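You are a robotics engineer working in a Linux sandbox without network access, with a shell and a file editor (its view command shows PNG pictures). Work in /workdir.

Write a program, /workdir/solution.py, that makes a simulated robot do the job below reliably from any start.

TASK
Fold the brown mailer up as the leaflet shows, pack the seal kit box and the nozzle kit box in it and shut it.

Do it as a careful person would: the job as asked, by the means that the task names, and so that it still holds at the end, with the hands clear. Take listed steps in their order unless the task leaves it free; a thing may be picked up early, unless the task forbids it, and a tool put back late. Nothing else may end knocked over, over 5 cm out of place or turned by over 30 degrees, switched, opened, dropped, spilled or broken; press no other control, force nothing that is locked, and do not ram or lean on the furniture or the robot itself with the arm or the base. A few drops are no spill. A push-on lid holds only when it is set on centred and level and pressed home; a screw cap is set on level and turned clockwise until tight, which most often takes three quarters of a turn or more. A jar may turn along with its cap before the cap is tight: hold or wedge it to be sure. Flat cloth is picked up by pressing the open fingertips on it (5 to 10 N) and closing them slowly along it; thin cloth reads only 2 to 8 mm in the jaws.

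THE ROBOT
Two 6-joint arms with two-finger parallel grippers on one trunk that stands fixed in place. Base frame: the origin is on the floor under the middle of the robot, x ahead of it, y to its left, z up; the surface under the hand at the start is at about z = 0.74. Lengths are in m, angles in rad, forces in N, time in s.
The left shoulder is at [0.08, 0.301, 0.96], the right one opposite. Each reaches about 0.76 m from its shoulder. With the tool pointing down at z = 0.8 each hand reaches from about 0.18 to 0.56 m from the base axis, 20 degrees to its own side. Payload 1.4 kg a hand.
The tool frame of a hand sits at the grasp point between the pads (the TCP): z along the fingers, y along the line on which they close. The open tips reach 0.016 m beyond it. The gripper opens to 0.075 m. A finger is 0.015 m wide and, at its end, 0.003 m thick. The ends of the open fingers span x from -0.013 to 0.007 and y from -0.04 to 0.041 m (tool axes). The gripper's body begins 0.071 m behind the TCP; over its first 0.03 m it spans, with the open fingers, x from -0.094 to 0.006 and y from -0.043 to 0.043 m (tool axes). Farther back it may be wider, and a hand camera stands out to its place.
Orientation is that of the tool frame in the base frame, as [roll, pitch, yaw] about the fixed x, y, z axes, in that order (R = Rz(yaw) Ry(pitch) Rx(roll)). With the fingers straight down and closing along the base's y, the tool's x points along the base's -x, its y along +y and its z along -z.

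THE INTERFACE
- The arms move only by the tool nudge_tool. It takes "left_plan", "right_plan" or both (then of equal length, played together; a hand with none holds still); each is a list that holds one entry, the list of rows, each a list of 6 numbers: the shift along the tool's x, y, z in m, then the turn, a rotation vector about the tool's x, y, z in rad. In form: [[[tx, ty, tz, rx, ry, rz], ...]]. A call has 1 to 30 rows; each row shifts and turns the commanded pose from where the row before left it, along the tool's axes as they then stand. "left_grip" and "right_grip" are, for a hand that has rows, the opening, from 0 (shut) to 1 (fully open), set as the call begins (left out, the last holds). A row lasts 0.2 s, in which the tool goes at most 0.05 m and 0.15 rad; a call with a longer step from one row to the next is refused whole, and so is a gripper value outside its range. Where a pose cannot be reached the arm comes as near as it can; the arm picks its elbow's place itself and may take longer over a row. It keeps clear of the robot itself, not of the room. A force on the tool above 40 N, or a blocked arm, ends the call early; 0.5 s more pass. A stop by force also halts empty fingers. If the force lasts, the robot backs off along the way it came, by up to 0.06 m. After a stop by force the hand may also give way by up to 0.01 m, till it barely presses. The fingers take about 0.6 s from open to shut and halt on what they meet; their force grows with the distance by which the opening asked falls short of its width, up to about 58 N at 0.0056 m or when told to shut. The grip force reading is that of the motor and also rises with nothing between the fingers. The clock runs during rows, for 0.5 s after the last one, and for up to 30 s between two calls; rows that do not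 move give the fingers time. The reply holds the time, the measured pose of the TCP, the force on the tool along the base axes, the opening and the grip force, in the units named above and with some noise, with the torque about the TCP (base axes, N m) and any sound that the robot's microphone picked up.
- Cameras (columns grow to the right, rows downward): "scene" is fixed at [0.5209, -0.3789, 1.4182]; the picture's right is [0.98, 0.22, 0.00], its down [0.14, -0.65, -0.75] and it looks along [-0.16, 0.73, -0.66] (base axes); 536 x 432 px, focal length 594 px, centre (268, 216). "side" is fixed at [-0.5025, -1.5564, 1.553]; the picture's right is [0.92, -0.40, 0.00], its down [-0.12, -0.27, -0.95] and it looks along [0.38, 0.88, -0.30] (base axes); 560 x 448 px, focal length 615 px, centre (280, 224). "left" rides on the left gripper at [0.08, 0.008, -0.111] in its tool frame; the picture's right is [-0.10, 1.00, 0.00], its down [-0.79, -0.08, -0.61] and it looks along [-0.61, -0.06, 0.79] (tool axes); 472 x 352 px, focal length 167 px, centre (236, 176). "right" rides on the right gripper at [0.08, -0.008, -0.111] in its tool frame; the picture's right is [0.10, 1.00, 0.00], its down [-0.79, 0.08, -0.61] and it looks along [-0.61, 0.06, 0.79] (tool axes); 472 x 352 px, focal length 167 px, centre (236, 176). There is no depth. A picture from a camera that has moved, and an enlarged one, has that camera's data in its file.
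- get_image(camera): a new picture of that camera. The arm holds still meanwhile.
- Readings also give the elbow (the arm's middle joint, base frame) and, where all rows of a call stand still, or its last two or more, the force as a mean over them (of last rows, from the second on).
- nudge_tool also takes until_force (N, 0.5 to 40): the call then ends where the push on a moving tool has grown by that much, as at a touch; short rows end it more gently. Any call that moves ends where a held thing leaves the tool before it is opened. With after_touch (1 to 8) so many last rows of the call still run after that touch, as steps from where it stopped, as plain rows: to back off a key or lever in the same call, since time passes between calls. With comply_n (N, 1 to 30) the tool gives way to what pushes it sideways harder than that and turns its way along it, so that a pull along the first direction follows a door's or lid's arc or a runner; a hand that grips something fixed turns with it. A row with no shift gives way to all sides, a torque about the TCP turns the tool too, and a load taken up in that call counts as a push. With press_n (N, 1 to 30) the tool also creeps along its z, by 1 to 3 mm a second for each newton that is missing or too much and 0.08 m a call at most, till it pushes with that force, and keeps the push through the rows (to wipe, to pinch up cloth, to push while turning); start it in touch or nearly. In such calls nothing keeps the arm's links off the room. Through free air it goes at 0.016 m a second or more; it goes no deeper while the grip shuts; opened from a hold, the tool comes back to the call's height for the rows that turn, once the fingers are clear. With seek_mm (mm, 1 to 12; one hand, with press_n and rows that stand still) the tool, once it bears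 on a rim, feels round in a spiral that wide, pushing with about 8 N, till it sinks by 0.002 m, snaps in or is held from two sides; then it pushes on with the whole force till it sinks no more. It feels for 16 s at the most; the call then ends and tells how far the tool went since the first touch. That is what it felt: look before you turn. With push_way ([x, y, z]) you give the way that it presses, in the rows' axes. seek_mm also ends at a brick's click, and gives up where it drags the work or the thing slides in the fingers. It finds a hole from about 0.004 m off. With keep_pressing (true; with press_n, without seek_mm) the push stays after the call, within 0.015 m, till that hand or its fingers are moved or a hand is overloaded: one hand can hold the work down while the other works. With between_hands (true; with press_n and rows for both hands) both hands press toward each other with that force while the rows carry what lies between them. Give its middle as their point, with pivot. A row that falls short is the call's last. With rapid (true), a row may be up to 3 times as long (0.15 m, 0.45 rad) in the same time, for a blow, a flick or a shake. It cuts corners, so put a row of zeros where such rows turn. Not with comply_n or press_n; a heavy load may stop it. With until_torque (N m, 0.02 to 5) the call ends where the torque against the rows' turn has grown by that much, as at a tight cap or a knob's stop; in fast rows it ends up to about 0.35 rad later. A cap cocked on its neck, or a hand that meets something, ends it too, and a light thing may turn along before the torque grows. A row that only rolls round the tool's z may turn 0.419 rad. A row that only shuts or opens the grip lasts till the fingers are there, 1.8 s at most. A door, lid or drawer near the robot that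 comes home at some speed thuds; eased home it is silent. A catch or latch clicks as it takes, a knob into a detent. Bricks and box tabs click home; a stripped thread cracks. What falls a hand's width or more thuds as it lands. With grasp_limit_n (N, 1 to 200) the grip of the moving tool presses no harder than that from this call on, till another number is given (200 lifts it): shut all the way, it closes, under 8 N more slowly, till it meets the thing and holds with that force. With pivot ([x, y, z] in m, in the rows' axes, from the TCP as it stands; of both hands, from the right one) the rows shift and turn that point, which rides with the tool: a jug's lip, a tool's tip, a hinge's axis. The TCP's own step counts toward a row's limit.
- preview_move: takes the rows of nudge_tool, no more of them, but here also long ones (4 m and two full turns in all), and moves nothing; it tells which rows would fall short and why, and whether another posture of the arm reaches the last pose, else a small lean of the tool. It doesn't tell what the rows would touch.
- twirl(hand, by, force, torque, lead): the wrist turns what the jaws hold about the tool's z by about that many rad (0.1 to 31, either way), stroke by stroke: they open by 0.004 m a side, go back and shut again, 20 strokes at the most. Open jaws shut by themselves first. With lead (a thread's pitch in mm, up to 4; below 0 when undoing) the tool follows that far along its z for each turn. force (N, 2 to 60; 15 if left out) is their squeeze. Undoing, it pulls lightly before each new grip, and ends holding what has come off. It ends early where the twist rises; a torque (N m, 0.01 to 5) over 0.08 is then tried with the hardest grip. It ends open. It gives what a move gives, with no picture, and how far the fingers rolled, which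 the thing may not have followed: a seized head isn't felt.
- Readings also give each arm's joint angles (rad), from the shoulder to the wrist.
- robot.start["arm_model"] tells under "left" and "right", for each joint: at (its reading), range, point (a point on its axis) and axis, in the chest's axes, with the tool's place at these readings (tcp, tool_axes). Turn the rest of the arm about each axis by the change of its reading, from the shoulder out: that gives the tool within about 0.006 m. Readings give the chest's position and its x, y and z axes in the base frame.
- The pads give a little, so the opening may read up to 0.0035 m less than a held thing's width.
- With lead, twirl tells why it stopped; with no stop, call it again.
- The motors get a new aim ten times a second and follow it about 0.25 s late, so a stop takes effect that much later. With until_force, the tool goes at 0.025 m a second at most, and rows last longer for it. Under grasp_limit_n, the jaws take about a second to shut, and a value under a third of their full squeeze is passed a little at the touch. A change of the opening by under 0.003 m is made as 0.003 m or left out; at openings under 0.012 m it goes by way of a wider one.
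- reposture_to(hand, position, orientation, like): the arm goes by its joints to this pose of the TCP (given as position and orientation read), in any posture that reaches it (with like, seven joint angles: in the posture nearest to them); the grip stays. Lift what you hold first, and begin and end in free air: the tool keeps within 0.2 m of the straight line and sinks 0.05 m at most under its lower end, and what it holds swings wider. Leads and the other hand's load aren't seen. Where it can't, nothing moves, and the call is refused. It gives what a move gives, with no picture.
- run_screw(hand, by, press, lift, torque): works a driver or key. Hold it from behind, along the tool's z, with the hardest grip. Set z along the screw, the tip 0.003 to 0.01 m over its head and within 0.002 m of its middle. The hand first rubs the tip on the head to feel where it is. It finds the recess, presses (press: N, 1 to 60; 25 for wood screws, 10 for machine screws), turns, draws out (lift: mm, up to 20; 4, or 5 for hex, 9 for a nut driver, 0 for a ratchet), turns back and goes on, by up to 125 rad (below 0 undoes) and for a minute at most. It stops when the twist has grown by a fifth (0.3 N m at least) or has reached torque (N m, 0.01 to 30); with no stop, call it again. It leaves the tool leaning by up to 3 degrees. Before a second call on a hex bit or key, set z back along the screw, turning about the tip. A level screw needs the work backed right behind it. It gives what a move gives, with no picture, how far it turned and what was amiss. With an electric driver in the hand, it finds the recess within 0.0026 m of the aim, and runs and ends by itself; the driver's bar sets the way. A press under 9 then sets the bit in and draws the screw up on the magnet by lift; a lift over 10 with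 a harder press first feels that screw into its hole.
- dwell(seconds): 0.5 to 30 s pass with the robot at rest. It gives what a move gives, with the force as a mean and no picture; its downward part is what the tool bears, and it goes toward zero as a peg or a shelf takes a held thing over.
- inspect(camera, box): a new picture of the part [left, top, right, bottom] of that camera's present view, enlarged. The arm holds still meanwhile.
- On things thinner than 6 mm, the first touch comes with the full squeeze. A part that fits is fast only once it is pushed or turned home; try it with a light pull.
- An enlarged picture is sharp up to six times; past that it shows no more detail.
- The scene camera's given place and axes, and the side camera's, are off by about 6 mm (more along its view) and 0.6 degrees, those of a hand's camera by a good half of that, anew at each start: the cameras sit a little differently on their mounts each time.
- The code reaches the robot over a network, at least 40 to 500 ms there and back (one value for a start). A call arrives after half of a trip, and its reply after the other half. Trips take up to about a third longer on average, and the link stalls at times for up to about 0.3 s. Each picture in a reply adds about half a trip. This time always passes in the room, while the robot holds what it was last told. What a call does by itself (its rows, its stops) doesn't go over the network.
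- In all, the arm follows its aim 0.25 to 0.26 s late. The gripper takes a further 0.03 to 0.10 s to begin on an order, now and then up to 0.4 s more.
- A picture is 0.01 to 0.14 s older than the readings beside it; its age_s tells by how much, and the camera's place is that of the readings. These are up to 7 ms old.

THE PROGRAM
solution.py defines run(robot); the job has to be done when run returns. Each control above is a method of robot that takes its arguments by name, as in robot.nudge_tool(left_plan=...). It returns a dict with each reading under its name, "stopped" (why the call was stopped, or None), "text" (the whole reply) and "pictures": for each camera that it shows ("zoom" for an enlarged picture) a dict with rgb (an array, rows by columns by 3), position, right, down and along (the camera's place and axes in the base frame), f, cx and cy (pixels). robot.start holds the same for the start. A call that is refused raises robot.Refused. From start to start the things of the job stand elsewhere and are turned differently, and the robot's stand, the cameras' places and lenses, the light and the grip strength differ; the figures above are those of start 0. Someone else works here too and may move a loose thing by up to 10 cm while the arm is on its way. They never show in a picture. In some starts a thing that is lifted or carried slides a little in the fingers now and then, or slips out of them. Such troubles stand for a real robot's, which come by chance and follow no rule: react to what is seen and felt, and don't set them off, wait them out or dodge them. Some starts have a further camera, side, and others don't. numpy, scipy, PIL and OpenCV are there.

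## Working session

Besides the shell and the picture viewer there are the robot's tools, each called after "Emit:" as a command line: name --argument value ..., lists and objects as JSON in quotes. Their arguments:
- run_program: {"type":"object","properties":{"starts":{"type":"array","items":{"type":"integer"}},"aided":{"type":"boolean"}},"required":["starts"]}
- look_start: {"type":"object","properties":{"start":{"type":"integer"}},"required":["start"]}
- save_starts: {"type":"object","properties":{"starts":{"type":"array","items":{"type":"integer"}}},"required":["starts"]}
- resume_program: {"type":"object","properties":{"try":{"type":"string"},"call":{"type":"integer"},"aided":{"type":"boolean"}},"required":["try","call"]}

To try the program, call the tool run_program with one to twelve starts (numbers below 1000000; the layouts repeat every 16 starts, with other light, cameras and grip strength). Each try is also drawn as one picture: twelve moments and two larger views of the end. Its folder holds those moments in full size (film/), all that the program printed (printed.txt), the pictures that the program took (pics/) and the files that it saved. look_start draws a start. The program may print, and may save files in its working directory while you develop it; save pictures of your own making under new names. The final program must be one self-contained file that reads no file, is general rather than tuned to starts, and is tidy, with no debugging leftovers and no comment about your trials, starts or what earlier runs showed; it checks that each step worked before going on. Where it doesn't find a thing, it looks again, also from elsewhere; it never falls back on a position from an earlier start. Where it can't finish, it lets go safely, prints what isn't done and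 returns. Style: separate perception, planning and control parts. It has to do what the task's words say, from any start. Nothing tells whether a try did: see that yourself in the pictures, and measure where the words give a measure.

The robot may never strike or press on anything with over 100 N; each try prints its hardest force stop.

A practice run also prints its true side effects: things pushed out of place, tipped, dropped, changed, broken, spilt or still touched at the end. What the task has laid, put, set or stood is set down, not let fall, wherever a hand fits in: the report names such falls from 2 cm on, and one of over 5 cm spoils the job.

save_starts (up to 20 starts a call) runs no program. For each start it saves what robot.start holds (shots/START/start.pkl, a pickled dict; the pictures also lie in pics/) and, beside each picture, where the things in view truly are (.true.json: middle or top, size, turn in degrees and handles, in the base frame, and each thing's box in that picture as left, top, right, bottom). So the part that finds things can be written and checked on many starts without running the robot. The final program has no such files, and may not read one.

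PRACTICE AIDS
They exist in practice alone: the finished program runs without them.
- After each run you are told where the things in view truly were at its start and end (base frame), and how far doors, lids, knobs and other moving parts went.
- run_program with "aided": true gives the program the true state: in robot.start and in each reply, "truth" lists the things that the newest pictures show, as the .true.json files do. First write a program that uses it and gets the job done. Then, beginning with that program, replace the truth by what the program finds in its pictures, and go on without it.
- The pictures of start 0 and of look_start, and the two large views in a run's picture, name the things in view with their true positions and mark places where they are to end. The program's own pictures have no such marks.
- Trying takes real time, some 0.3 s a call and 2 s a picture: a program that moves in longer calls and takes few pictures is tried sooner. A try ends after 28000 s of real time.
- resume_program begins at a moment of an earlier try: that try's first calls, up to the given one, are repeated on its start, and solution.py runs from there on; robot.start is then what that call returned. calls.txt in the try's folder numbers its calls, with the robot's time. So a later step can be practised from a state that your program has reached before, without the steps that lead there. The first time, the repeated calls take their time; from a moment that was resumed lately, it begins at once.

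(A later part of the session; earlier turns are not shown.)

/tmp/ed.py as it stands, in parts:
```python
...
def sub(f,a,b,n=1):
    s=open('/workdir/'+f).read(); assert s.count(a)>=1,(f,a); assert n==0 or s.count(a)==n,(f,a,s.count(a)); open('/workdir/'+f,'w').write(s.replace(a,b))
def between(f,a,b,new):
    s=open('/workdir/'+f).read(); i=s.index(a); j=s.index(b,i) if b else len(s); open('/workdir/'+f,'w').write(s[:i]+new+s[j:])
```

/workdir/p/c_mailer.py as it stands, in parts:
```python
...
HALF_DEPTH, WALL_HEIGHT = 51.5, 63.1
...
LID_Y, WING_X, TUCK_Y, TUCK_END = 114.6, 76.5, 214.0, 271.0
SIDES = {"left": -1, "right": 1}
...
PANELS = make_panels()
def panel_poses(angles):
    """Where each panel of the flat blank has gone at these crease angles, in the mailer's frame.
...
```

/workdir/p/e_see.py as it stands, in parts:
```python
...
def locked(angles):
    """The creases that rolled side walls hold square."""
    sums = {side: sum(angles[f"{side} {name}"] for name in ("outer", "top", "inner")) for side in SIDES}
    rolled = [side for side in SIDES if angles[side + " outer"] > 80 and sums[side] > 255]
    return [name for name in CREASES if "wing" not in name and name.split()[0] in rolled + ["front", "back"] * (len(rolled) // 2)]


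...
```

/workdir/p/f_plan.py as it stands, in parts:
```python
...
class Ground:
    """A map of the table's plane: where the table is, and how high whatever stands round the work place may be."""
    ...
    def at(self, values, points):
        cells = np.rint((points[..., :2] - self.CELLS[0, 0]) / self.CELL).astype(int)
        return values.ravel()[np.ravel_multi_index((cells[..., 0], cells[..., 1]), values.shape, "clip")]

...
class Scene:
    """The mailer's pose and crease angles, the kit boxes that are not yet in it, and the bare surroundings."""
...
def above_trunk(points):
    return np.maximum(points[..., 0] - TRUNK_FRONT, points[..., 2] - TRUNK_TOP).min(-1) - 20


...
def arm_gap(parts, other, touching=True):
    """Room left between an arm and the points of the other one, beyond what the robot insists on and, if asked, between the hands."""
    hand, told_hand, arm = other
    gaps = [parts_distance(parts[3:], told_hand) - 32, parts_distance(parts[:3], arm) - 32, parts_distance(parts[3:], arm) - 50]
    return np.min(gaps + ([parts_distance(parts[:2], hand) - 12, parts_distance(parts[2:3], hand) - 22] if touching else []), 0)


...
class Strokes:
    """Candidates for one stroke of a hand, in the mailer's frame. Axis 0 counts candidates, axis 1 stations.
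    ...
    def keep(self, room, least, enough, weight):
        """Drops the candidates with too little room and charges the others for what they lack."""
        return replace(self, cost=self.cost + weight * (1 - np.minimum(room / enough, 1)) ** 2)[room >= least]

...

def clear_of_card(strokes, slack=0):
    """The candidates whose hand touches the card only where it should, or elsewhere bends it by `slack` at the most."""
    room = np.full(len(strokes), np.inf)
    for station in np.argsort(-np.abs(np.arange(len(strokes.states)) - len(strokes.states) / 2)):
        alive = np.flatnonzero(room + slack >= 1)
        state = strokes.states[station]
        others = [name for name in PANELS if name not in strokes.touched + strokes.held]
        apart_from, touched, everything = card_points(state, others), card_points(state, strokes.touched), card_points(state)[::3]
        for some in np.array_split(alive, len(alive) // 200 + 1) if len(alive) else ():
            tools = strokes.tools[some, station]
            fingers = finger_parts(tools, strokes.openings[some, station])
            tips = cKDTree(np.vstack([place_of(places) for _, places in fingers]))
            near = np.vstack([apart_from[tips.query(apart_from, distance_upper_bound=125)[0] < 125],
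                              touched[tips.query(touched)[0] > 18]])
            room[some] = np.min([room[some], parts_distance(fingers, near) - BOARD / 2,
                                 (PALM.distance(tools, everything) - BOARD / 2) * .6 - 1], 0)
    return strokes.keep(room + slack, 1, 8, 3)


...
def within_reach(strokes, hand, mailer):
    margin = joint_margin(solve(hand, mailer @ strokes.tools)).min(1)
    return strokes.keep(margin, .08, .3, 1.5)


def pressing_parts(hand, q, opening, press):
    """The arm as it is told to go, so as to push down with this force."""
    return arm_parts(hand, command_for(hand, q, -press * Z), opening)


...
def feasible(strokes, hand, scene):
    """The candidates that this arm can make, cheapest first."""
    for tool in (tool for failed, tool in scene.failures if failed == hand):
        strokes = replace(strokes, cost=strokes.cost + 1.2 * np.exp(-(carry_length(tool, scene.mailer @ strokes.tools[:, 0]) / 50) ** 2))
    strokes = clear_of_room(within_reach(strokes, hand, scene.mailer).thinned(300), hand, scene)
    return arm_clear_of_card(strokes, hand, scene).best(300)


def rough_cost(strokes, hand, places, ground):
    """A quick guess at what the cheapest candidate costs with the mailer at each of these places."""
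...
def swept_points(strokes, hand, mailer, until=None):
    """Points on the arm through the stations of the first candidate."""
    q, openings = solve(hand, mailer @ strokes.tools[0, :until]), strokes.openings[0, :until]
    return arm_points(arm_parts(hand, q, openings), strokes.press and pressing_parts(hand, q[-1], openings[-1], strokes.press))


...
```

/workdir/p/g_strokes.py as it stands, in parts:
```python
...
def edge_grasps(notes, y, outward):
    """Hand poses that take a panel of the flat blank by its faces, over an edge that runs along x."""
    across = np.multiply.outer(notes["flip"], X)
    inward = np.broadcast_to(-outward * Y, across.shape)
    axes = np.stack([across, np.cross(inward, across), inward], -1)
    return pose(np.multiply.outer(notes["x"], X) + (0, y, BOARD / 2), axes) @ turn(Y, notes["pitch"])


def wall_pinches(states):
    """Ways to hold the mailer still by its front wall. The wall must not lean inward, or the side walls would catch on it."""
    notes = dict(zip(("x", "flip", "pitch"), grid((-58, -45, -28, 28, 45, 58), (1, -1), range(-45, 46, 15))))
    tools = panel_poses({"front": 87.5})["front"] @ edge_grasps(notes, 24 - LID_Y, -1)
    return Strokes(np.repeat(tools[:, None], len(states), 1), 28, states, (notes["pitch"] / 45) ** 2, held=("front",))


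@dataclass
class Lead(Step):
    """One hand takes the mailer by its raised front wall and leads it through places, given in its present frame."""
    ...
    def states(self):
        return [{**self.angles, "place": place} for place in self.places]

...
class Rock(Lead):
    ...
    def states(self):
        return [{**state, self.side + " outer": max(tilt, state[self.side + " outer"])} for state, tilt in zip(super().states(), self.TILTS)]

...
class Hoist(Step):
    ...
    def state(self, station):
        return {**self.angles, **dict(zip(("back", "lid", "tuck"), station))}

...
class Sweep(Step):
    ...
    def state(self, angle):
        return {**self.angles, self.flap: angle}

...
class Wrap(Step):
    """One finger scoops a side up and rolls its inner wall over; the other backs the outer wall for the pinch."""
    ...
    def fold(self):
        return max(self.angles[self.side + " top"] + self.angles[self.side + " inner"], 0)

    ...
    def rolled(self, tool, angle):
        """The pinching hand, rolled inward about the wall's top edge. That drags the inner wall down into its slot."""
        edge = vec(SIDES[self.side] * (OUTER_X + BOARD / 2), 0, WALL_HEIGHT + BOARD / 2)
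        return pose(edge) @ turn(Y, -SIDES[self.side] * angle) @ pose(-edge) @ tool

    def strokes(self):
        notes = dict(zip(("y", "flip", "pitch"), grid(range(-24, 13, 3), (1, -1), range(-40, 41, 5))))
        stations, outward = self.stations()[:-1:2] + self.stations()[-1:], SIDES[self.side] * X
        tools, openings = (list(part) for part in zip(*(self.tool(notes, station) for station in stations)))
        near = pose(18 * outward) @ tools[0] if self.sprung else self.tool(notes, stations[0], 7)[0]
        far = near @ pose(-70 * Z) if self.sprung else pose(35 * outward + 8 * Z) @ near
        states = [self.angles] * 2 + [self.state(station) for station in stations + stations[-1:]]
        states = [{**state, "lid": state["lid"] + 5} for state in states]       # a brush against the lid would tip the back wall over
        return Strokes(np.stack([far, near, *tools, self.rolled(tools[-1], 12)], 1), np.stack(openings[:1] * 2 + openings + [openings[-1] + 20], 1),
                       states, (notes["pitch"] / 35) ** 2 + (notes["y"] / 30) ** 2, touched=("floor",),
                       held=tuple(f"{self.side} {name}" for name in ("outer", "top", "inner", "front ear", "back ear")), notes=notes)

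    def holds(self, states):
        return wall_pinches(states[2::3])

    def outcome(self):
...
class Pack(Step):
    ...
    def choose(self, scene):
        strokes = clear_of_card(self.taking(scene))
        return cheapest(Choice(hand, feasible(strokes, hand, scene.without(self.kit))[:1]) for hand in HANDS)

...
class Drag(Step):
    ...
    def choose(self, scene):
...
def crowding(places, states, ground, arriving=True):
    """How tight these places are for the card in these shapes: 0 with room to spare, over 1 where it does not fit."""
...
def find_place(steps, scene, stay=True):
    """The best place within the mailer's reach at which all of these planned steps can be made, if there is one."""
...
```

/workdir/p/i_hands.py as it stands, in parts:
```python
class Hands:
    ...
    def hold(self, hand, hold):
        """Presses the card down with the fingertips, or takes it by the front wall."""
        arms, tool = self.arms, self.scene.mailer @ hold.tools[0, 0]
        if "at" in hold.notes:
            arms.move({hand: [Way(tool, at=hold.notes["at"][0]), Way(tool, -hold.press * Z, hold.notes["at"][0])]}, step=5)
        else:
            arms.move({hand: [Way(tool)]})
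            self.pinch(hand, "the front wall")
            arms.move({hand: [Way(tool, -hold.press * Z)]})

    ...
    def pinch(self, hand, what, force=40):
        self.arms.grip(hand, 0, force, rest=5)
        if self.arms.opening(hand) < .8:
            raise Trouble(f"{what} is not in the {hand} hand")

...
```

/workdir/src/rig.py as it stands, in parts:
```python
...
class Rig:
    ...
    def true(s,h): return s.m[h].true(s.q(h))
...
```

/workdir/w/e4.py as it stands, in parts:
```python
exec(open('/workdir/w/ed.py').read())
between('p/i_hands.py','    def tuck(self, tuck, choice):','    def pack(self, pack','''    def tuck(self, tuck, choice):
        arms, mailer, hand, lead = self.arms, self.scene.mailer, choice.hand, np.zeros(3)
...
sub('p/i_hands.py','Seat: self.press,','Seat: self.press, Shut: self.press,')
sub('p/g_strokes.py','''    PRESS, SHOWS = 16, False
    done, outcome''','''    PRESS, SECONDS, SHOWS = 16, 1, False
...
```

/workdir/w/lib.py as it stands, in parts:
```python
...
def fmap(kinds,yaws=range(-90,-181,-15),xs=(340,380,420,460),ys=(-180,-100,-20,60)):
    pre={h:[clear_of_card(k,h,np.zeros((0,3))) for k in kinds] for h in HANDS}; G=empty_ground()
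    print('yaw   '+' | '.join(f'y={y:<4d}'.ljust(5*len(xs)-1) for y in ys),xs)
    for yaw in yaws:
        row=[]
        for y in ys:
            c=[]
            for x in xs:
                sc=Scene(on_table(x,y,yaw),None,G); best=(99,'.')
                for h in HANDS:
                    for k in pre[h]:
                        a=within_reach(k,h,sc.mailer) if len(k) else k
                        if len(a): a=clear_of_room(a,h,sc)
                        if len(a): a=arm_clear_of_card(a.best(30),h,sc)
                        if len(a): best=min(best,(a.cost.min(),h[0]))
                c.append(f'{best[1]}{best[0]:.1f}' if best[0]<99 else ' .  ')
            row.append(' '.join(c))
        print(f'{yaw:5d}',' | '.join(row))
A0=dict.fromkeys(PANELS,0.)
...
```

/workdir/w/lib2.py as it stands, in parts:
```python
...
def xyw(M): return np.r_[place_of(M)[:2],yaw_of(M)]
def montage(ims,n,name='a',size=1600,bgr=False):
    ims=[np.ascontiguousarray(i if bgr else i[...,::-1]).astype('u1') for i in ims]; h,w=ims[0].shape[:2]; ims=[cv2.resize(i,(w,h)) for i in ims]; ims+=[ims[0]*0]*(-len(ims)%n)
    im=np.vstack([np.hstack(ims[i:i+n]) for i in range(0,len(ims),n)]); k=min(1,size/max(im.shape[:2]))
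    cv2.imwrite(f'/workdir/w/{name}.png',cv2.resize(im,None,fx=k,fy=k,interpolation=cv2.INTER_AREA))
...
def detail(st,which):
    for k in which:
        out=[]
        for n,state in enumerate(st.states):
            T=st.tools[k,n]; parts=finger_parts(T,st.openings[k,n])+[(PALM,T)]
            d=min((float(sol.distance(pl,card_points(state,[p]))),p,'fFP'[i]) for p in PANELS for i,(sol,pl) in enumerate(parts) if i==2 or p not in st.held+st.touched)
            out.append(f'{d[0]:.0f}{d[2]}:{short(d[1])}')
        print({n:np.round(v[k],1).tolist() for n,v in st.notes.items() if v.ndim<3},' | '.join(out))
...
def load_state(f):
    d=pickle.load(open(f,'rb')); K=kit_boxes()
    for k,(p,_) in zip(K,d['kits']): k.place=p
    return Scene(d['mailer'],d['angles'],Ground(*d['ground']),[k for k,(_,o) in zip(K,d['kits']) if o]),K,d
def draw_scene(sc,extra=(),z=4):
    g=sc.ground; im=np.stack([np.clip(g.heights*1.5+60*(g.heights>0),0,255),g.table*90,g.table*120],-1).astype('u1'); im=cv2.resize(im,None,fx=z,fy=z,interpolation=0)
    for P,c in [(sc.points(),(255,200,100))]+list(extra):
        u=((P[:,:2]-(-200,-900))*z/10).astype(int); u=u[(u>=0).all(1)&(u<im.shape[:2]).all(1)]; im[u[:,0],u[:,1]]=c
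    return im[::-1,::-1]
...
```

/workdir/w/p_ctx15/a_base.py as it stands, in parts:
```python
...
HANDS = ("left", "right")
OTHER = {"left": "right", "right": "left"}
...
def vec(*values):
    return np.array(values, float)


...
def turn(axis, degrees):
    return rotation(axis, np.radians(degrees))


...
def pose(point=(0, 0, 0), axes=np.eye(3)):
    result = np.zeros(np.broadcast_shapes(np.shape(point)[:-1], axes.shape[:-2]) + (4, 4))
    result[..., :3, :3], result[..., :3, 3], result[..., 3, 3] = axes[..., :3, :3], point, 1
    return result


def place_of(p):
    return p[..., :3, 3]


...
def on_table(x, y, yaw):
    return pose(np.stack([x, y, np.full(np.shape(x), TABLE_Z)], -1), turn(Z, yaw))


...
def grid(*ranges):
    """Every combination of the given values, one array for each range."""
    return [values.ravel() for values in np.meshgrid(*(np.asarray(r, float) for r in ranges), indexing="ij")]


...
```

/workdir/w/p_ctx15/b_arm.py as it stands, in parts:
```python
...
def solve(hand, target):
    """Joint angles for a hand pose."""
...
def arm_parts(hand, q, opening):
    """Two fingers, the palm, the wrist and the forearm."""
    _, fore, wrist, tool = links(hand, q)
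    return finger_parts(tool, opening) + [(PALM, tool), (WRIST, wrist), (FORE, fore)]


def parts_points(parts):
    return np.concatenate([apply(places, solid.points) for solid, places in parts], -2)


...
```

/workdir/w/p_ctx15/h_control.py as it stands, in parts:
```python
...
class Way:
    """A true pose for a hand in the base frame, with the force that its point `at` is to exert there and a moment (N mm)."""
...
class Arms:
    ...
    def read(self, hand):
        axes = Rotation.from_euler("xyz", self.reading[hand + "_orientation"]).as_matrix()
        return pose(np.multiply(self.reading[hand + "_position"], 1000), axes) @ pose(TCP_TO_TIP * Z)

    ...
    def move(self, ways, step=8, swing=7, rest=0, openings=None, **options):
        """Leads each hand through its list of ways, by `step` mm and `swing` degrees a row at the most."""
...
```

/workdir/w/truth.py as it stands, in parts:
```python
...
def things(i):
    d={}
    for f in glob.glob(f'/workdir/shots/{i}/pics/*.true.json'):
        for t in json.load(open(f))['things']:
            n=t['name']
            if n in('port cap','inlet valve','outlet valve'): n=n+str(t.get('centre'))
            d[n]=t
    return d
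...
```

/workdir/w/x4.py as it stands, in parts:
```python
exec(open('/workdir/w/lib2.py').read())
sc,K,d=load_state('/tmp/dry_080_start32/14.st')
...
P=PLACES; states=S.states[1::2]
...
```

View /workdir/w/a.png

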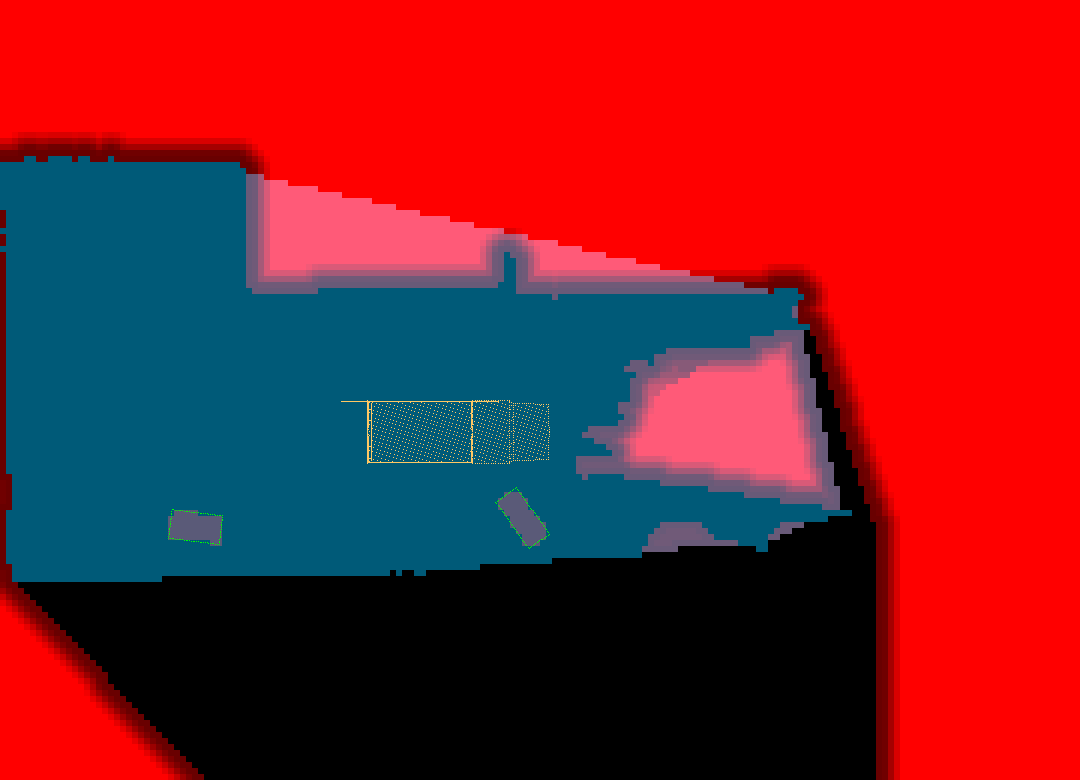

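```bash
cd /workdir; cat > /tmp/e.py <<'E'
exec(open('/workdir/w/ed.py').read())
sub('p/f_plan.py','''def clear_of_card(strokes, slack=0):
    """The candidates whose hand touches the card only where it should, or elsewhere bends it by `slack` at the most."""
''','''def card_room(strokes, slack):
    """The room between each candidate's hand and the card that it should not touch; exact down to `slack` below nothing."""
''')
sub('p/f_plan.py','''    return strokes.keep(room + slack, 1, 8, 3)
''','''    return room


def clear_of_card(strokes, slack=0):
    """The candidates whose hand touches the card only where it should, or elsewhere bends it by `slack` at the most."""
    return strokes.keep(card_room(strokes, slack) + slack, 1, 8, 3)
''')
sub('p/g_strokes.py','''        states = [{**state, "lid": state["lid"] + 5} for state in states]       # a brush against the lid would tip the back wall over
        return Strokes(np.stack([far, near, *tools, self.rolled(tools[-1], 12)], 1), np.stack(openings[:1] * 2 + openings + [openings[-1] + 20], 1),
                       states, (notes["pitch"] / 35) ** 2 + (notes["y"] / 30) ** 2, touched=("floor",),
                       held=tuple(f"{self.side} {name}" for name in ("outer", "top", "inner", "front ear", "back ear")), notes=notes)

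    def holds(self, states):
        return wall_pinches(states[2::3])
''','''        strokes = Strokes(np.stack([far, near, *tools, self.rolled(tools[-1], 12)], 1), np.stack(openings[:1] * 2 + openings + [openings[-1] + 20], 1),
                          states, (notes["pitch"] / 35) ** 2 + (notes["y"] / 30) ** 2, touched=("floor",), held=side_panels(self.side), notes=notes)
        leaning = replace(strokes, states=[{**state, "lid": state["lid"] + 5} for state in states])
        return strokes.keep(card_room(leaning, 20), -19, 8, 1.5)        # a brush against the lid would tip the back wall over

    def holds(self, states):
        return wall_pinches(states[2::3])
''')
between('p/g_strokes.py','def wall_pinches(states):','@dataclass\nclass Lead','''def side_panels(side):
    return tuple(f"{side} {name}" for name in ("outer", "top", "inner", "front ear", "back ear"))


def wall_pinches(states):
    """Ways to hold the mailer still by its front wall, or else by a side wall that is locked.

    The front wall must not lean inward, or the side walls would catch on it.
    """
    def pinches(wall, places, cost):
        notes = dict(zip(("x", "flip", "pitch"), grid(places, (1, -1), range(-45, 46, 15))))
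        tools = wall @ panel_poses({"front": 90})["front"] @ edge_grasps(notes, 24 - LID_Y, -1)
        return Strokes(np.repeat(tools[:, None], len(states), 1), 28, states, cost + (notes["pitch"] / 45) ** 2, held=("front",))

    strokes = pinches(PANELS["front"].fold(-2.5), (-58, -45, -28, 28, 45, 58), 0)
    for side in (side for side in SIDES if side + " outer" in locked(states[0])):
        strokes += pinches(turn(Z, 90 * SIDES[side]) @ pose((HALF_DEPTH - 84.5) * Y), SIDES[side] * vec(-25, -10, 5), 1.5)
        strokes.held += side_panels(side)
    return strokes


''')
sub('p/i_hands.py','''self.pinch(hand, "the front wall")
            arms.move({hand: [Way(tool, -hold.press''','''self.pinch(hand, "the wall")
            arms.move({hand: [Way(tool, -hold.press''')
sub('p/i_hands.py','or takes it by the front wall.','or takes it by a wall.')
E
python3 /tmp/e.py; cat >> w/x4.py <<'E'
print(np.round(place_of(H.tools[:,0])),H.cost)
E
python3 w/x4.py | cut -c1-150 | awk 'NR<16 || NR>31' | tr '\n' ';' | cut -c1-3500
```

```text
[380. 200. -90.] [array([221.51, 573.87,  83.  ]), array([236.25,  28.75,  35.5 ])] front=90 back=90 lfe=90 lbe=90 lo=90 lt=90 li=90 rfe=88 rbe=88 ro=;11 44 [3.8  3.92 4.16 4.52 5.08 5.44 5.82 6.22];[300. 220. -50.] 3.8 0.0 ['l 0 0 0 hold 1', 'r 11 0 0 hold 0'] None None;[320. 240. -60.] 3.9 0.0 ['l 0 0 0 hold 1', 'r 10 0 0 hold 3'] None None;[280. 200. -50.] 3.8 0.31 ['l 0 0 0 hold 0', 'r 11 0 0 hold 0'] None None;[340. 260. -50.] 4.4 0.0 ['l 0 0 0 hold 0', 'r 5 5 5 hold 4'] None None;[380. 240. -70.] 4.6 0.0 ['l 0 0 0 hold 0', 'r 4 0 0 hold 26'] None None;[320. 280. -60.] 5.9 0.0 ['l 0 0 0 hold 0', 'r 2 2 2 hold 3'] None None;[ 460.  340. -120.] 10.3 0.0 ['l 11 1 1 hold 0', 'r 0 0 0 hold 19'] None None;[ 480.  360. -120.] 10.3 0.0 ['l 11 9 9 hold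 0', 'r 0 0 0 hold 18'] None None;[ 500.  260. -130.] 9.7 0.67 ['l 11 0 0 hold 0', 'r 0 0 0 hold 18'] None None;[ 480.  280. -110.] 10.8 0.0 ['l 11 8 8 hold 0', 'r 0 0 0 hold 23'] None None;[ 460.  300. -110.] 10.8 0.0 ['l 11 11 10 hold 0', 'r 0 0 0 hold 21'] None None;[ 420.  320. -110.] 10.8 0.0 ['l 11 0 0 hold 0', 'r 0 0 0 hold 22'] None None;[ 400.  360. -100.] 11.1 0.0 ['l 11 11 10 hold 0', 'r 0 0 0 hold 24'] None None; [-58. -53.  41.]; [-58. -53.  41.]; [-58. -53.  41.]; [-58. -53.  41.]; [-45. -53.  41.]; [-45. -53.  41.]; [-45. -53.  41.]; [-45. -53.  41.]; [-45. -53.  41.]; [-45. -53.  41.]; [-45. -53.  41.]; [-45. -53.  41.]; [-45. -53.  41.]; [-28. -53.  41.]; [-28. -53.  41.]; [-28. -53.  41.]; [-28. -53.  41.]; [-28. -53.  41.]; [-28. -53.  41.]; [-28. -53.  41.]; [-28. -53.  41.]; [-28. -53.  41.]; [ 28. -53.  41.]; [ 28. -53.  41.]; [ 28. -53.  41.]; [ 28. -53.  41.]; [ 28. -53.  41.]; [-85. -25.  41.]; [-85. -25.  41.]; [-85. -25.  41.]; [-85. -25.  41.]; [-85. -25.  41.]; [-85. -25.  41.]; [-85. -10.  41.]; [-85. -10.  41.]; [-85. -10.  41.]; [-85. -10.  41.]; [-85.   5.  41.]; [-85.   5.  41.]; [-85.   5.  41.]] [0.   0.11 0.44 1.   1.   0.44 0.11 0.   1.8  0.   0.11 0.44 1.   1.   0.44 0.11 0.   2.13 0.53 0.   0.11 0.44 1.   1.   0.44 0.11 ; 1.94 2.5  2.5  2.05 2.5 ];
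```

```bash
cd /workdir; cat > w/x5.py <<'E'
exec(open('/workdir/w/lib2.py').read())
sc,K,d=load_state('/tmp/dry_080_start32/14.st')
W=Wrap('right',angles=sc.angles); S,H=W.options
detail(S,range(len(S)))
print(sc.bare.heights[50:80:2,56:90:2].astype(int))
ims=[cv2.imread(f'/workdir/shots/0/pics/000_{n}.png') for n in('scene','side','left','right')]
montage(ims,2,bgr=True,size=1100)
E
python3 w/x5.py | cut -c1-220; grep -n "Wrap\|rolling" runs/071_start16/log.txt | head
```

```text
{'y': -24.0, 'flip': 1.0, 'pitch': -15.0} 48F:back | 48F:back | 48F:back | 48F:back | 45F:front | 27F:front | 14f:rw | 3f:rw | 3f:lid | 3f:lid | 3f:lid | 3f:lid | 4f:lid
{'y': -18.0, 'flip': 1.0, 'pitch': -20.0} 48F:back | 48F:back | 48F:back | 48F:back | 44F:front | 35F:front | 19f:rw | 5f:rw | 5F:rw | 5F:rw | 5f:lid | 5f:lid | 4f:front
{'y': -15.0, 'flip': 1.0, 'pitch': -20.0} 48F:back | 48F:back | 48F:back | 48F:back | 47F:front | 36F:rw | 17f:rw | 3f:rw | 3f:lid | 3f:lid | 3f:lid | 3f:lid | 3f:lid
{'y': -12.0, 'flip': 1.0, 'pitch': -25.0} 48F:back | 48F:back | 48F:back | 48F:back | 48F:back | 40F:rw | 23f:rw | 8f:rw | 8f:rw | 8f:lid | 7f:front | 6F:front | 3f:front
{'y': -9.0, 'flip': 1.0, 'pitch': -25.0} 48F:back | 48F:back | 48F:back | 48F:back | 47F:rw | 37F:rw | 22f:rw | 6f:rw | 5f:lid | 5F:rw | 5f:lid | 5f:lid | 5f:front
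{'y': -6.0, 'flip': 1.0, 'pitch': -25.0} 48F:back | 46P:ri | 48F:back | 48F:back | 45F:rw | 35F:rw | 19f:rw | 4f:rw | 3f:lid | 3F:rw | 3F:rw | 3F:rw | 3f:lid
{'y': -3.0, 'flip': 1.0, 'pitch': -30.0} 48F:back | 44P:ri | 46P:ri | 48F:back | 45F:rw | 37F:rw | 25f:rw | 11f:rw | 8f:rw | 8f:lid | 8F:front | 8F:front | 4f:front
{'y': 0.0, 'flip': 1.0, 'pitch': -30.0} 48F:back | 41P:ri | 44P:ri | 48F:back | 41F:rw | 35F:rw | 22f:rw | 9f:rw | 5f:rw | 5f:lid | 5f:lid | 5f:lid | 5P:front
{'y': 3.0, 'flip': 1.0, 'pitch': -30.0} 48F:back | 41P:ri | 41P:ri | 46P:ri | 39F:rw | 32F:rw | 21f:rw | 7f:rw | 3f:rw | 3f:lid | 3f:lid | 3f:lid | 3f:lid
{'y': 9.0, 'flip': 1.0, 'pitch': -35.0} 48F:back | 34P:ri | 36P:ri | 41P:ri | 36F:rw | 32F:rw | 24f:rw | 11f:rw | 6f:rw | 6f:lid | 6f:lid | 6f:lid | 5P:front
{'y': 12.0, 'flip': 1.0, 'pitch': -35.0} 48F:back | 31P:ri | 34P:ri | 38P:ri | 33F:rw | 30F:rw | 23f:rw | 10f:rw | 4f:rw | 4f:lid | 4f:lid | 4f:lid | 4f:lid
[[ 70  70  63  35  35  35  35  30  30  30   0   0   0  30   0   0   0]
 [140 140 121 105 105 105  91  70  70  63  35  35  35  35   0   0   0]
 [210 210 186 175 175 175 153 140 140 105  35   0   0   0   0   0   0]
 [280 278 253 245 245 245 219 210 162 113  63  30  30   0   0   0   0]
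 [290 290 290 290 290 290 253 186 121  63  30  30  30   0   0   0   0]
 [290 290 290 290 290 290 231 169 105  35   0   0   0   0   0   0   0]
 [290 290 290 290 290 266 212 143  75  30  30   0   0   0   0   0   0]
 [245 245 245 245 245 212 169  95  70  30   0   0   0   0   0   0   0]
 [175 175 175 175 175 169  80  75  43  30   0   0   0   0   0   0   0]
 [105 105 105 105  50  50  50  30  30  30   0   0   0   0   0   0   0]
 [ 35  35  35  35  35  35  30  30   0   0   0   0   0   0   0   0   0]
 [  0   0   0   0   0   0   0   0   0   0   0   0   0   0   0   0   0]
 [  0   0   0   0   0   0   0   0   0   0   0   0   0   0   0   0   0]
 [  0   0   0   0   0   0   0   0   0   0   0   0   0   0   0   0   0]
 [  0   0   0   0   0   0   0   0   0   0   0   0   0   0   0   0   0]]
50:   places 1452 36 tried 36 rough 8.3 best inf rolling in the right side wall
61:   places 1125 30 tried 30 rough 6.88 best inf rolling in the right side wall
90:   places 2394 49 tried 49 rough 5.59 best inf rolling in the right side wall
101:STEP rolling in the left side wall left 2.3 y=-18.0 flip=-1.0 pitch=-20.0
115:   places 3900 332 tried 59 rough 3.35 best inf rolling in the right side wall
116:   places 3900 332 tried 59 rough 3.29 best inf rolling in the right side wall
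```

View /workdir/w/a.png

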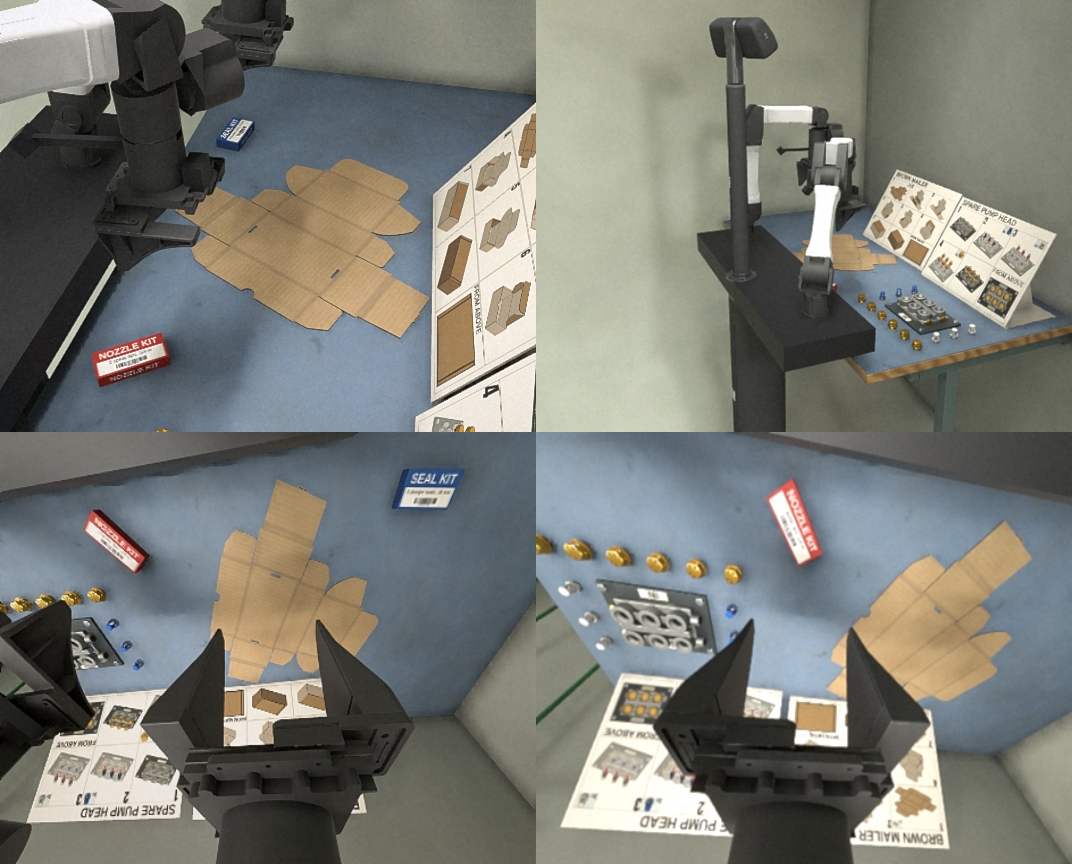

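```bash
cd /workdir; cat > w/x4.py <<'E'
exec(open('/workdir/w/lib2.py').read())
sc,K,d=load_state('/tmp/dry_080_start32/14.st')
W=Wrap('right',angles=sc.angles); S,H=W.options
for lab in ('as is','no kits','plate 60','plate 100'):
    s=replace(sc)
    if lab=='no kits': s.kits=[]
    if 'plate' in lab:
        h=sc.bare.heights.copy(); C=Ground.CELLS; m=(C[...,0]<560)&(C[...,1]<0)&(C[...,1]>-420)&(C[...,0]>150); h[m]=np.minimum(h[m],int(lab[6:])); s.bare=Ground(h,sc.bare.table)
    p=find_place([W],s); print(lab,None if p is None else xyw(p))
for P in [(300,220,-50),(320,240,-60),(380,240,-70),(340,260,-50),(360,200,-80)]:
    M=on_table(*vec(*P)); a=within_reach(S,'right',M)
    if not a: print(P,'no reach'); continue
    q=solve('right',M@a.tools[0]); parts=arm_parts('right',q,a.openings[0]); pts=parts_points(parts); g=sc.ground
    cl=pts[...,2]-g.at(g.tops,pts); i=np.unravel_index(cl.argmin(),cl.shape); print(P,cl.min(),i[0],pts[i],above_trunk(pts).min())
E
python3 w/x4.py
```

```text
   places 4090 295 tried 59 rough 5.786063148772842 best inf rolling in the right side wall
as is None
   places 5213 297 tried 59 rough 5.786063148772842 best inf rolling in the right side wall
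no kits None
   places 4090 401 tried 59 rough 5.4860219759726645 best inf rolling in the right side wall
plate 60 None
   places 4090 339 tried 59 rough 5.4860219759726645 best inf rolling in the right side wall
plate 100 None
(300, 220, -50) -16.329335255385786 1 [ 375.65 -121.17  799.86] 37.29934241612011
(320, 240, -60) -43.93700435637868 0 [ 344.54 -132.81  799.53] 31.85626593784997
(380, 240, -70) -116.78890050379823 0 [ 393.34 -203.67  895.9 ] 72.01648443581456
(340, 260, -50) 27.783573795089183 0 [600.02  -7.25 797.78] 78.76917893763095
(360, 200, -80) -174.2178755974261 0 [ 387.25 -227.56  855.78] 37.991431115036136
```

```bash
cd /workdir; cat > w/x4.py <<'E'
exec(open('/workdir/w/lib2.py').read())
sc,K,d=load_state('/tmp/dry_080_start32/14.st')
W=Wrap('right',angles=sc.angles); S,H=W.options
P=on_table(*grid(range(240, 521, 20), range(0, 521, 20), range(-180, 180, 10)))
tight=crowding(P,S.states[1::2],sc.ground); P=P[tight<1.3]; tight=tight[tight<1.3]; print(len(P))
for h in HANDS:
    r=rough_cost(S,h,P,sc.ground); r2=rough_cost(H,OTHER[h],P,sc.ground); ok=np.flatnonzero(np.isfinite(r+r2)); print(h,np.isfinite(r).sum(),len(ok))
    n=0
    for k in ok:
        there=replace(sc,mailer=P[k]); a=feasible(S,h,there)
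        if not a: continue
        b=feasible(H,OTHER[h],there)
        if not b: continue
        g=[]
        for i in range(len(a)):
            sw=swept_points(a[i:i+1],h,P[k],-1); q=solve(OTHER[h],P[k]@b.tools[:,0]); o=b.openings[:,0]
            g.append(np.minimum(arm_gap(arm_parts(OTHER[h],q,o),sw),arm_gap(pressing_parts(OTHER[h],q,o,8),sw,False)).max())
        n+=1
        if max(g)>-12: print(h,xyw(P[k]),round(tight[k],1),len(a),len(b),round(max(g)))
    print(n)
E
python3 w/x4.py
```

```text
6590
left 592 1
0
right 70 70
10
```

```bash
cd /workdir; cat > w/x6.py <<'E'
exec(open('/workdir/w/lib2.py').read())
import collections
seen=collections.defaultdict(set)
for k in range(16):
    for f in glob.glob(f'/workdir/shots/{k}/pics/*.true.json'):
        d=json.load(open(f)); d=d if isinstance(d,list) else d.get('things',d)
        for t in d:
            if 'mailer' in t['name']: continue
            seen[t['name']].add((tuple(np.round(np.array(t.get('size',[0]))*1000).astype(int).tolist()),round(t.get('centre',t.get('top',[0,0,0]))[2]*1000)))
for n,v in seen.items(): print(n,v)
ims=[]
for k in (32,33,34,35,36,38,39,40,41,43,46,47):
    sc,K,d=load_state(f'/workdir/runs/080_start{k}/00.st'); im=np.ascontiguousarray(draw_scene(sc,z=3)); cv2.putText(im,str(k%16),(5,25),0,1,(255,255,255),2); ims.append(im)
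montage(ims,3)
E
python3 w/x6.py
```

```text
seal kit box {((85, 48, 20), 750)}
nozzle kit box {((95, 42, 20), 750)}
port cap {((30, 30, 22), 751)}
inlet valve {((20, 20, 26), 753)}
outlet valve {((20, 20, 26), 753)}
leaflet {((420, 193, 265), 873)}
```

View /workdir/w/a.png

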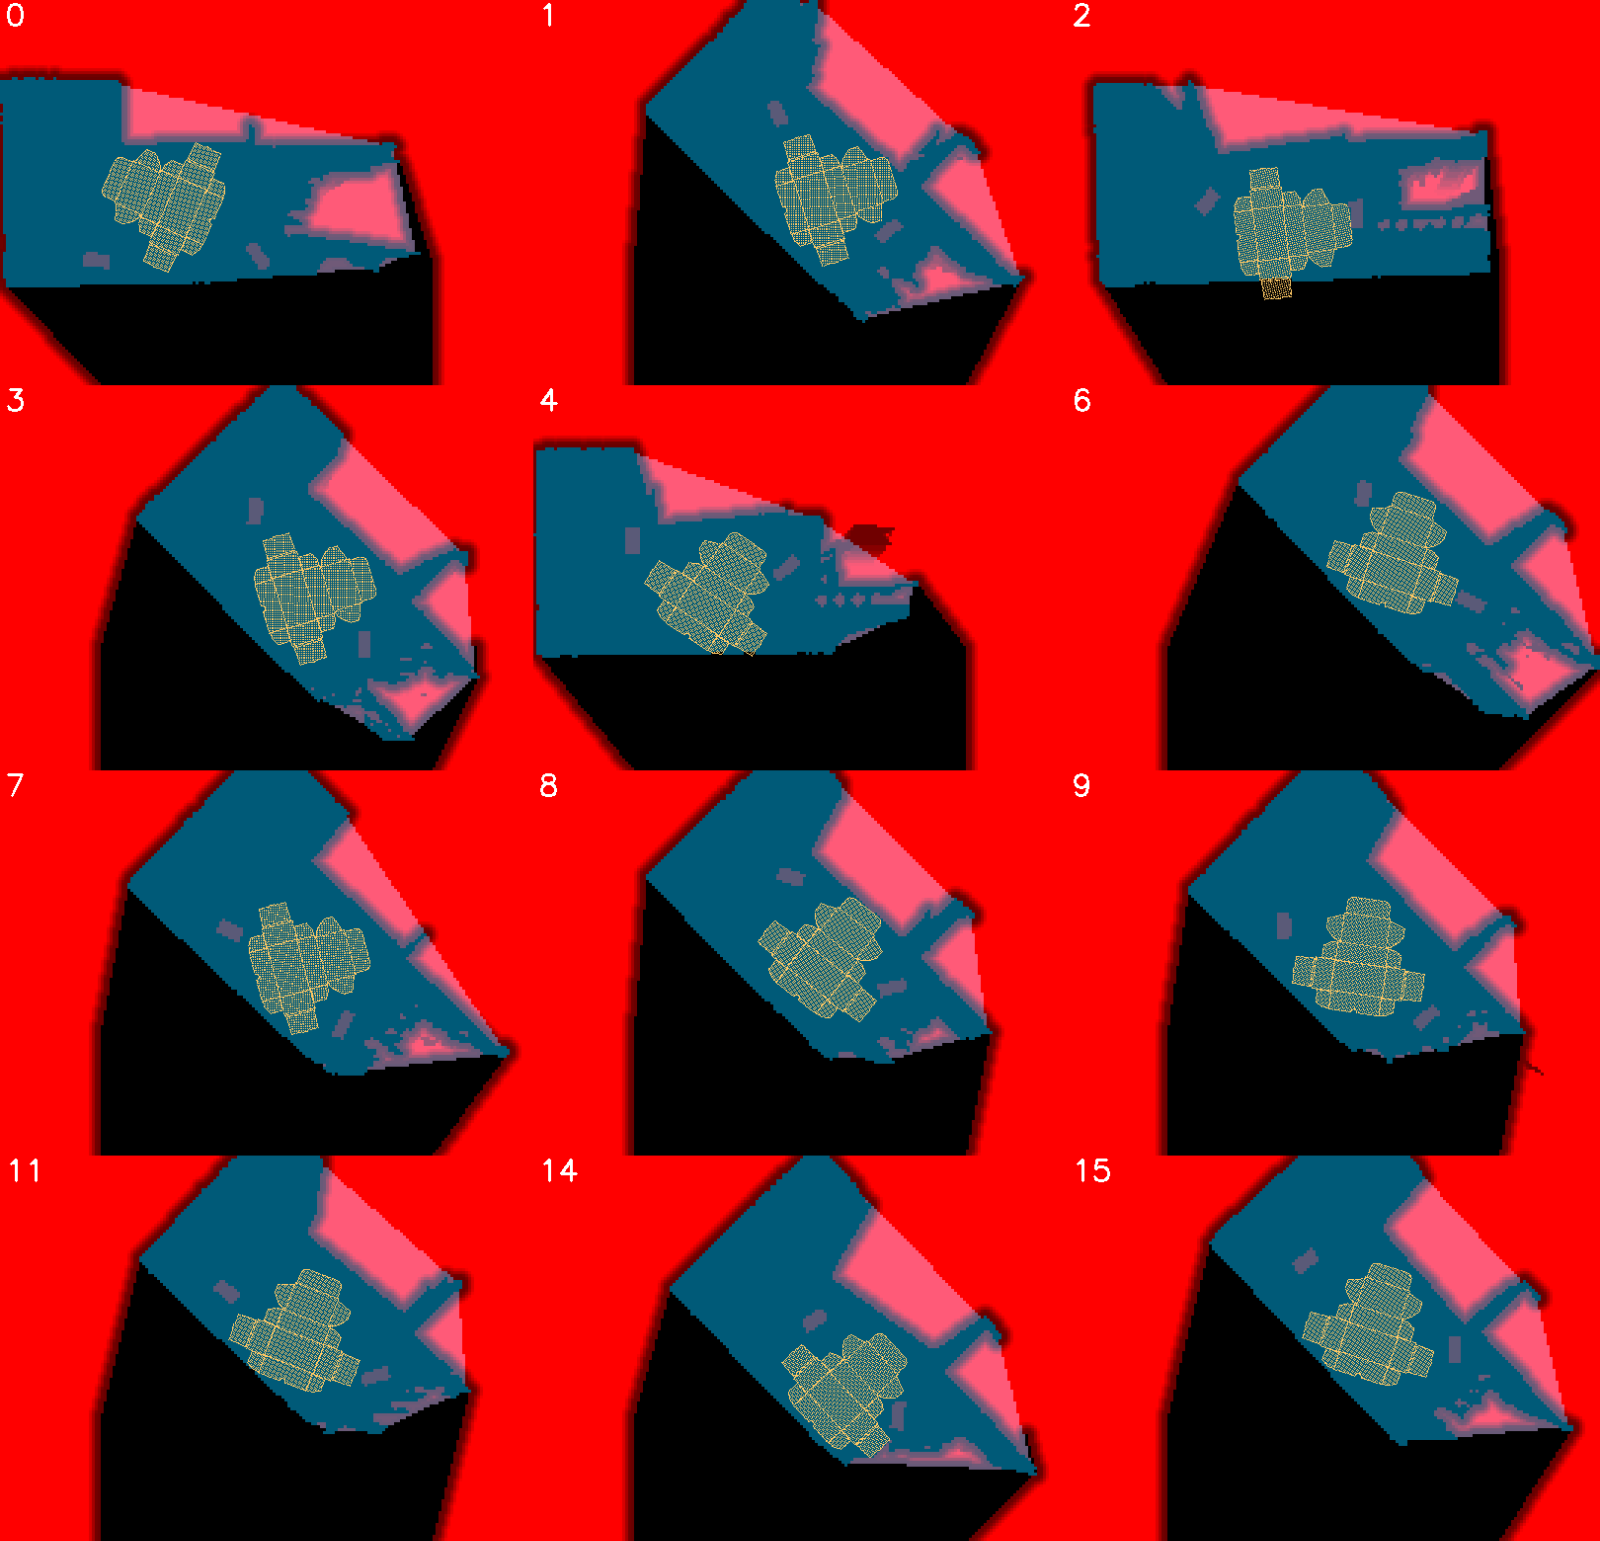

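```bash
cd /workdir; cat > w/x4.py <<'E'
exec(open('/workdir/w/lib2.py').read())
sc,K,d=load_state('/tmp/dry_080_start32/14.st')
W=Wrap('right',angles=sc.angles); S,H=W.options
T=truth.things(0) 
for f in glob.glob('/workdir/shots/0/pics/*.true.json'):
    d=json.load(open(f)); d=d if isinstance(d,list) else d.get('things',d)
    print([(t['name'][:3],*np.round(np.array(t['centre'][:2])*1000).astype(int).tolist()) for t in d if 'mailer' not in t['name']])
for a,b in ((35,45),(35,100),(45,290)):
    s=replace(sc)
    h=sc.bare.heights.copy(); C=Ground.CELLS; m=(C[...,0]<560)&(C[...,1]<0)&(C[...,1]>-420)&(C[...,0]>150); h[m]=np.minimum(h[m],np.where(C[...,1]>-160,a,b)[m]); s.bare=Ground(h,sc.bare.table)
    p=find_place([W],s); print(a,b,None if p is None else xyw(p))
    if p is not None: c=W.choose(replace(s,mailer=p)); print(c.hand,c.notes,place_of(c.hold.tools[0,0]))
E
python3 w/x4.py
```

```text
[('sea', 231, 576), ('noz', 239, 28), ('por', 322, -73), ('inl', 390, -83), ('por', 322, -135), ('inl', 450, -83), ('por', 322, -197)]
[('sea', 231, 576), ('noz', 239, 28), ('por', 322, -73), ('inl', 390, -83), ('por', 322, -135), ('inl', 450, -83), ('por', 322, -197)]
[('sea', 231, 576), ('noz', 239, 28), ('por', 322, -73), ('inl', 390, -83), ('por', 322, -135), ('inl', 450, -83), ('por', 322, -197)]
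[('sea', 231, 576), ('noz', 239, 28), ('por', 322, -73), ('inl', 390, -83), ('por', 322, -135), ('inl', 450, -83), ('por', 322, -197)]
   places 4090 469 tried 21 rough 3.993001365403689 best 10.493887389187018 rolling in the right side wall
35 45 [340. 220. -70.]
right {'y': -6.0, 'flip': 1.0, 'pitch': -25.0} [-58.   -53.21  40.56]
   places 4090 353 tried 59 rough 5.4860219759726645 best inf rolling in the right side wall
35 100 None
   places 4090 307 tried 11 rough 5.756415765327988 best 9.30360780325566 rolling in the right side wall
45 290 [360. 240. -60.]
right {'y': -12.0, 'flip': 1.0, 'pitch': -25.0} [-28.   -53.21  40.56]
```

```bash
cd /workdir; cat > w/x7.py <<'E'
exec(open('/workdir/w/lib2.py').read())
sc,K,d=load_state('/tmp/dry_080_start32/14.st')
e=Scene(sc.mailer,sc.angles,Ground(np.zeros_like(sc.bare.heights),np.ones_like(sc.bare.table)))
W=Wrap('right',angles=sc.angles); S,H=W.options; print(len(S),len(H))
for yaw in list(range(-180,180,20)):
    rows=[]
    for x in (280,340,400,460):
        r=''
        for y in range(400,-301,-50):
            there=replace(e,mailer=on_table(*vec(x,y,yaw))); f=[h for h in HANDS if within_reach(S,h,there.mailer) and feasible(S,h,there)]
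            c=f and W.choose(there); r+=c.hand[0].upper() if c else f[0][0] if f else '.'
        rows.append(r)
    print(f'{yaw:5d}',*rows)
E
python3 w/x7.py
```

```text
11 44
 -180 ............... ............... ............... ...............
 -160 ............... ............... ............... ...............
 -140 ............... ............... ............... ...............
 -120 ............... ............... ............... .lllll.......RR
 -100 ............... ............... llllRRRRRRRRRRR llll.RRRRRRRRRr
  -80 ............... ll.RRRRRRRRRRR. ll..RRRRRRRRRR. l....RRRRRRRR..
  -60 ...rrrrrrrrr... ...rrrrrrrrr... ....RRRRRRR.... ....RRRR.......
  -40 ..rrrrrrrr..... ............... ............... ...............
  -20 ............... ............... ............... ...............
    0 ............... ............... ............... ...............
   20 ............... ............... ............... ...............
   40 ............... ............... ............... ...............
   60 ............... ............... ............... ...............
   80 ............... ............... ............... ...............
  100 ............... ............... ............... ...............
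  120 ............... ............... ............... ...............
  140 ............... ............... ............... ...............
  160 ............... ............... ............... ...............
```

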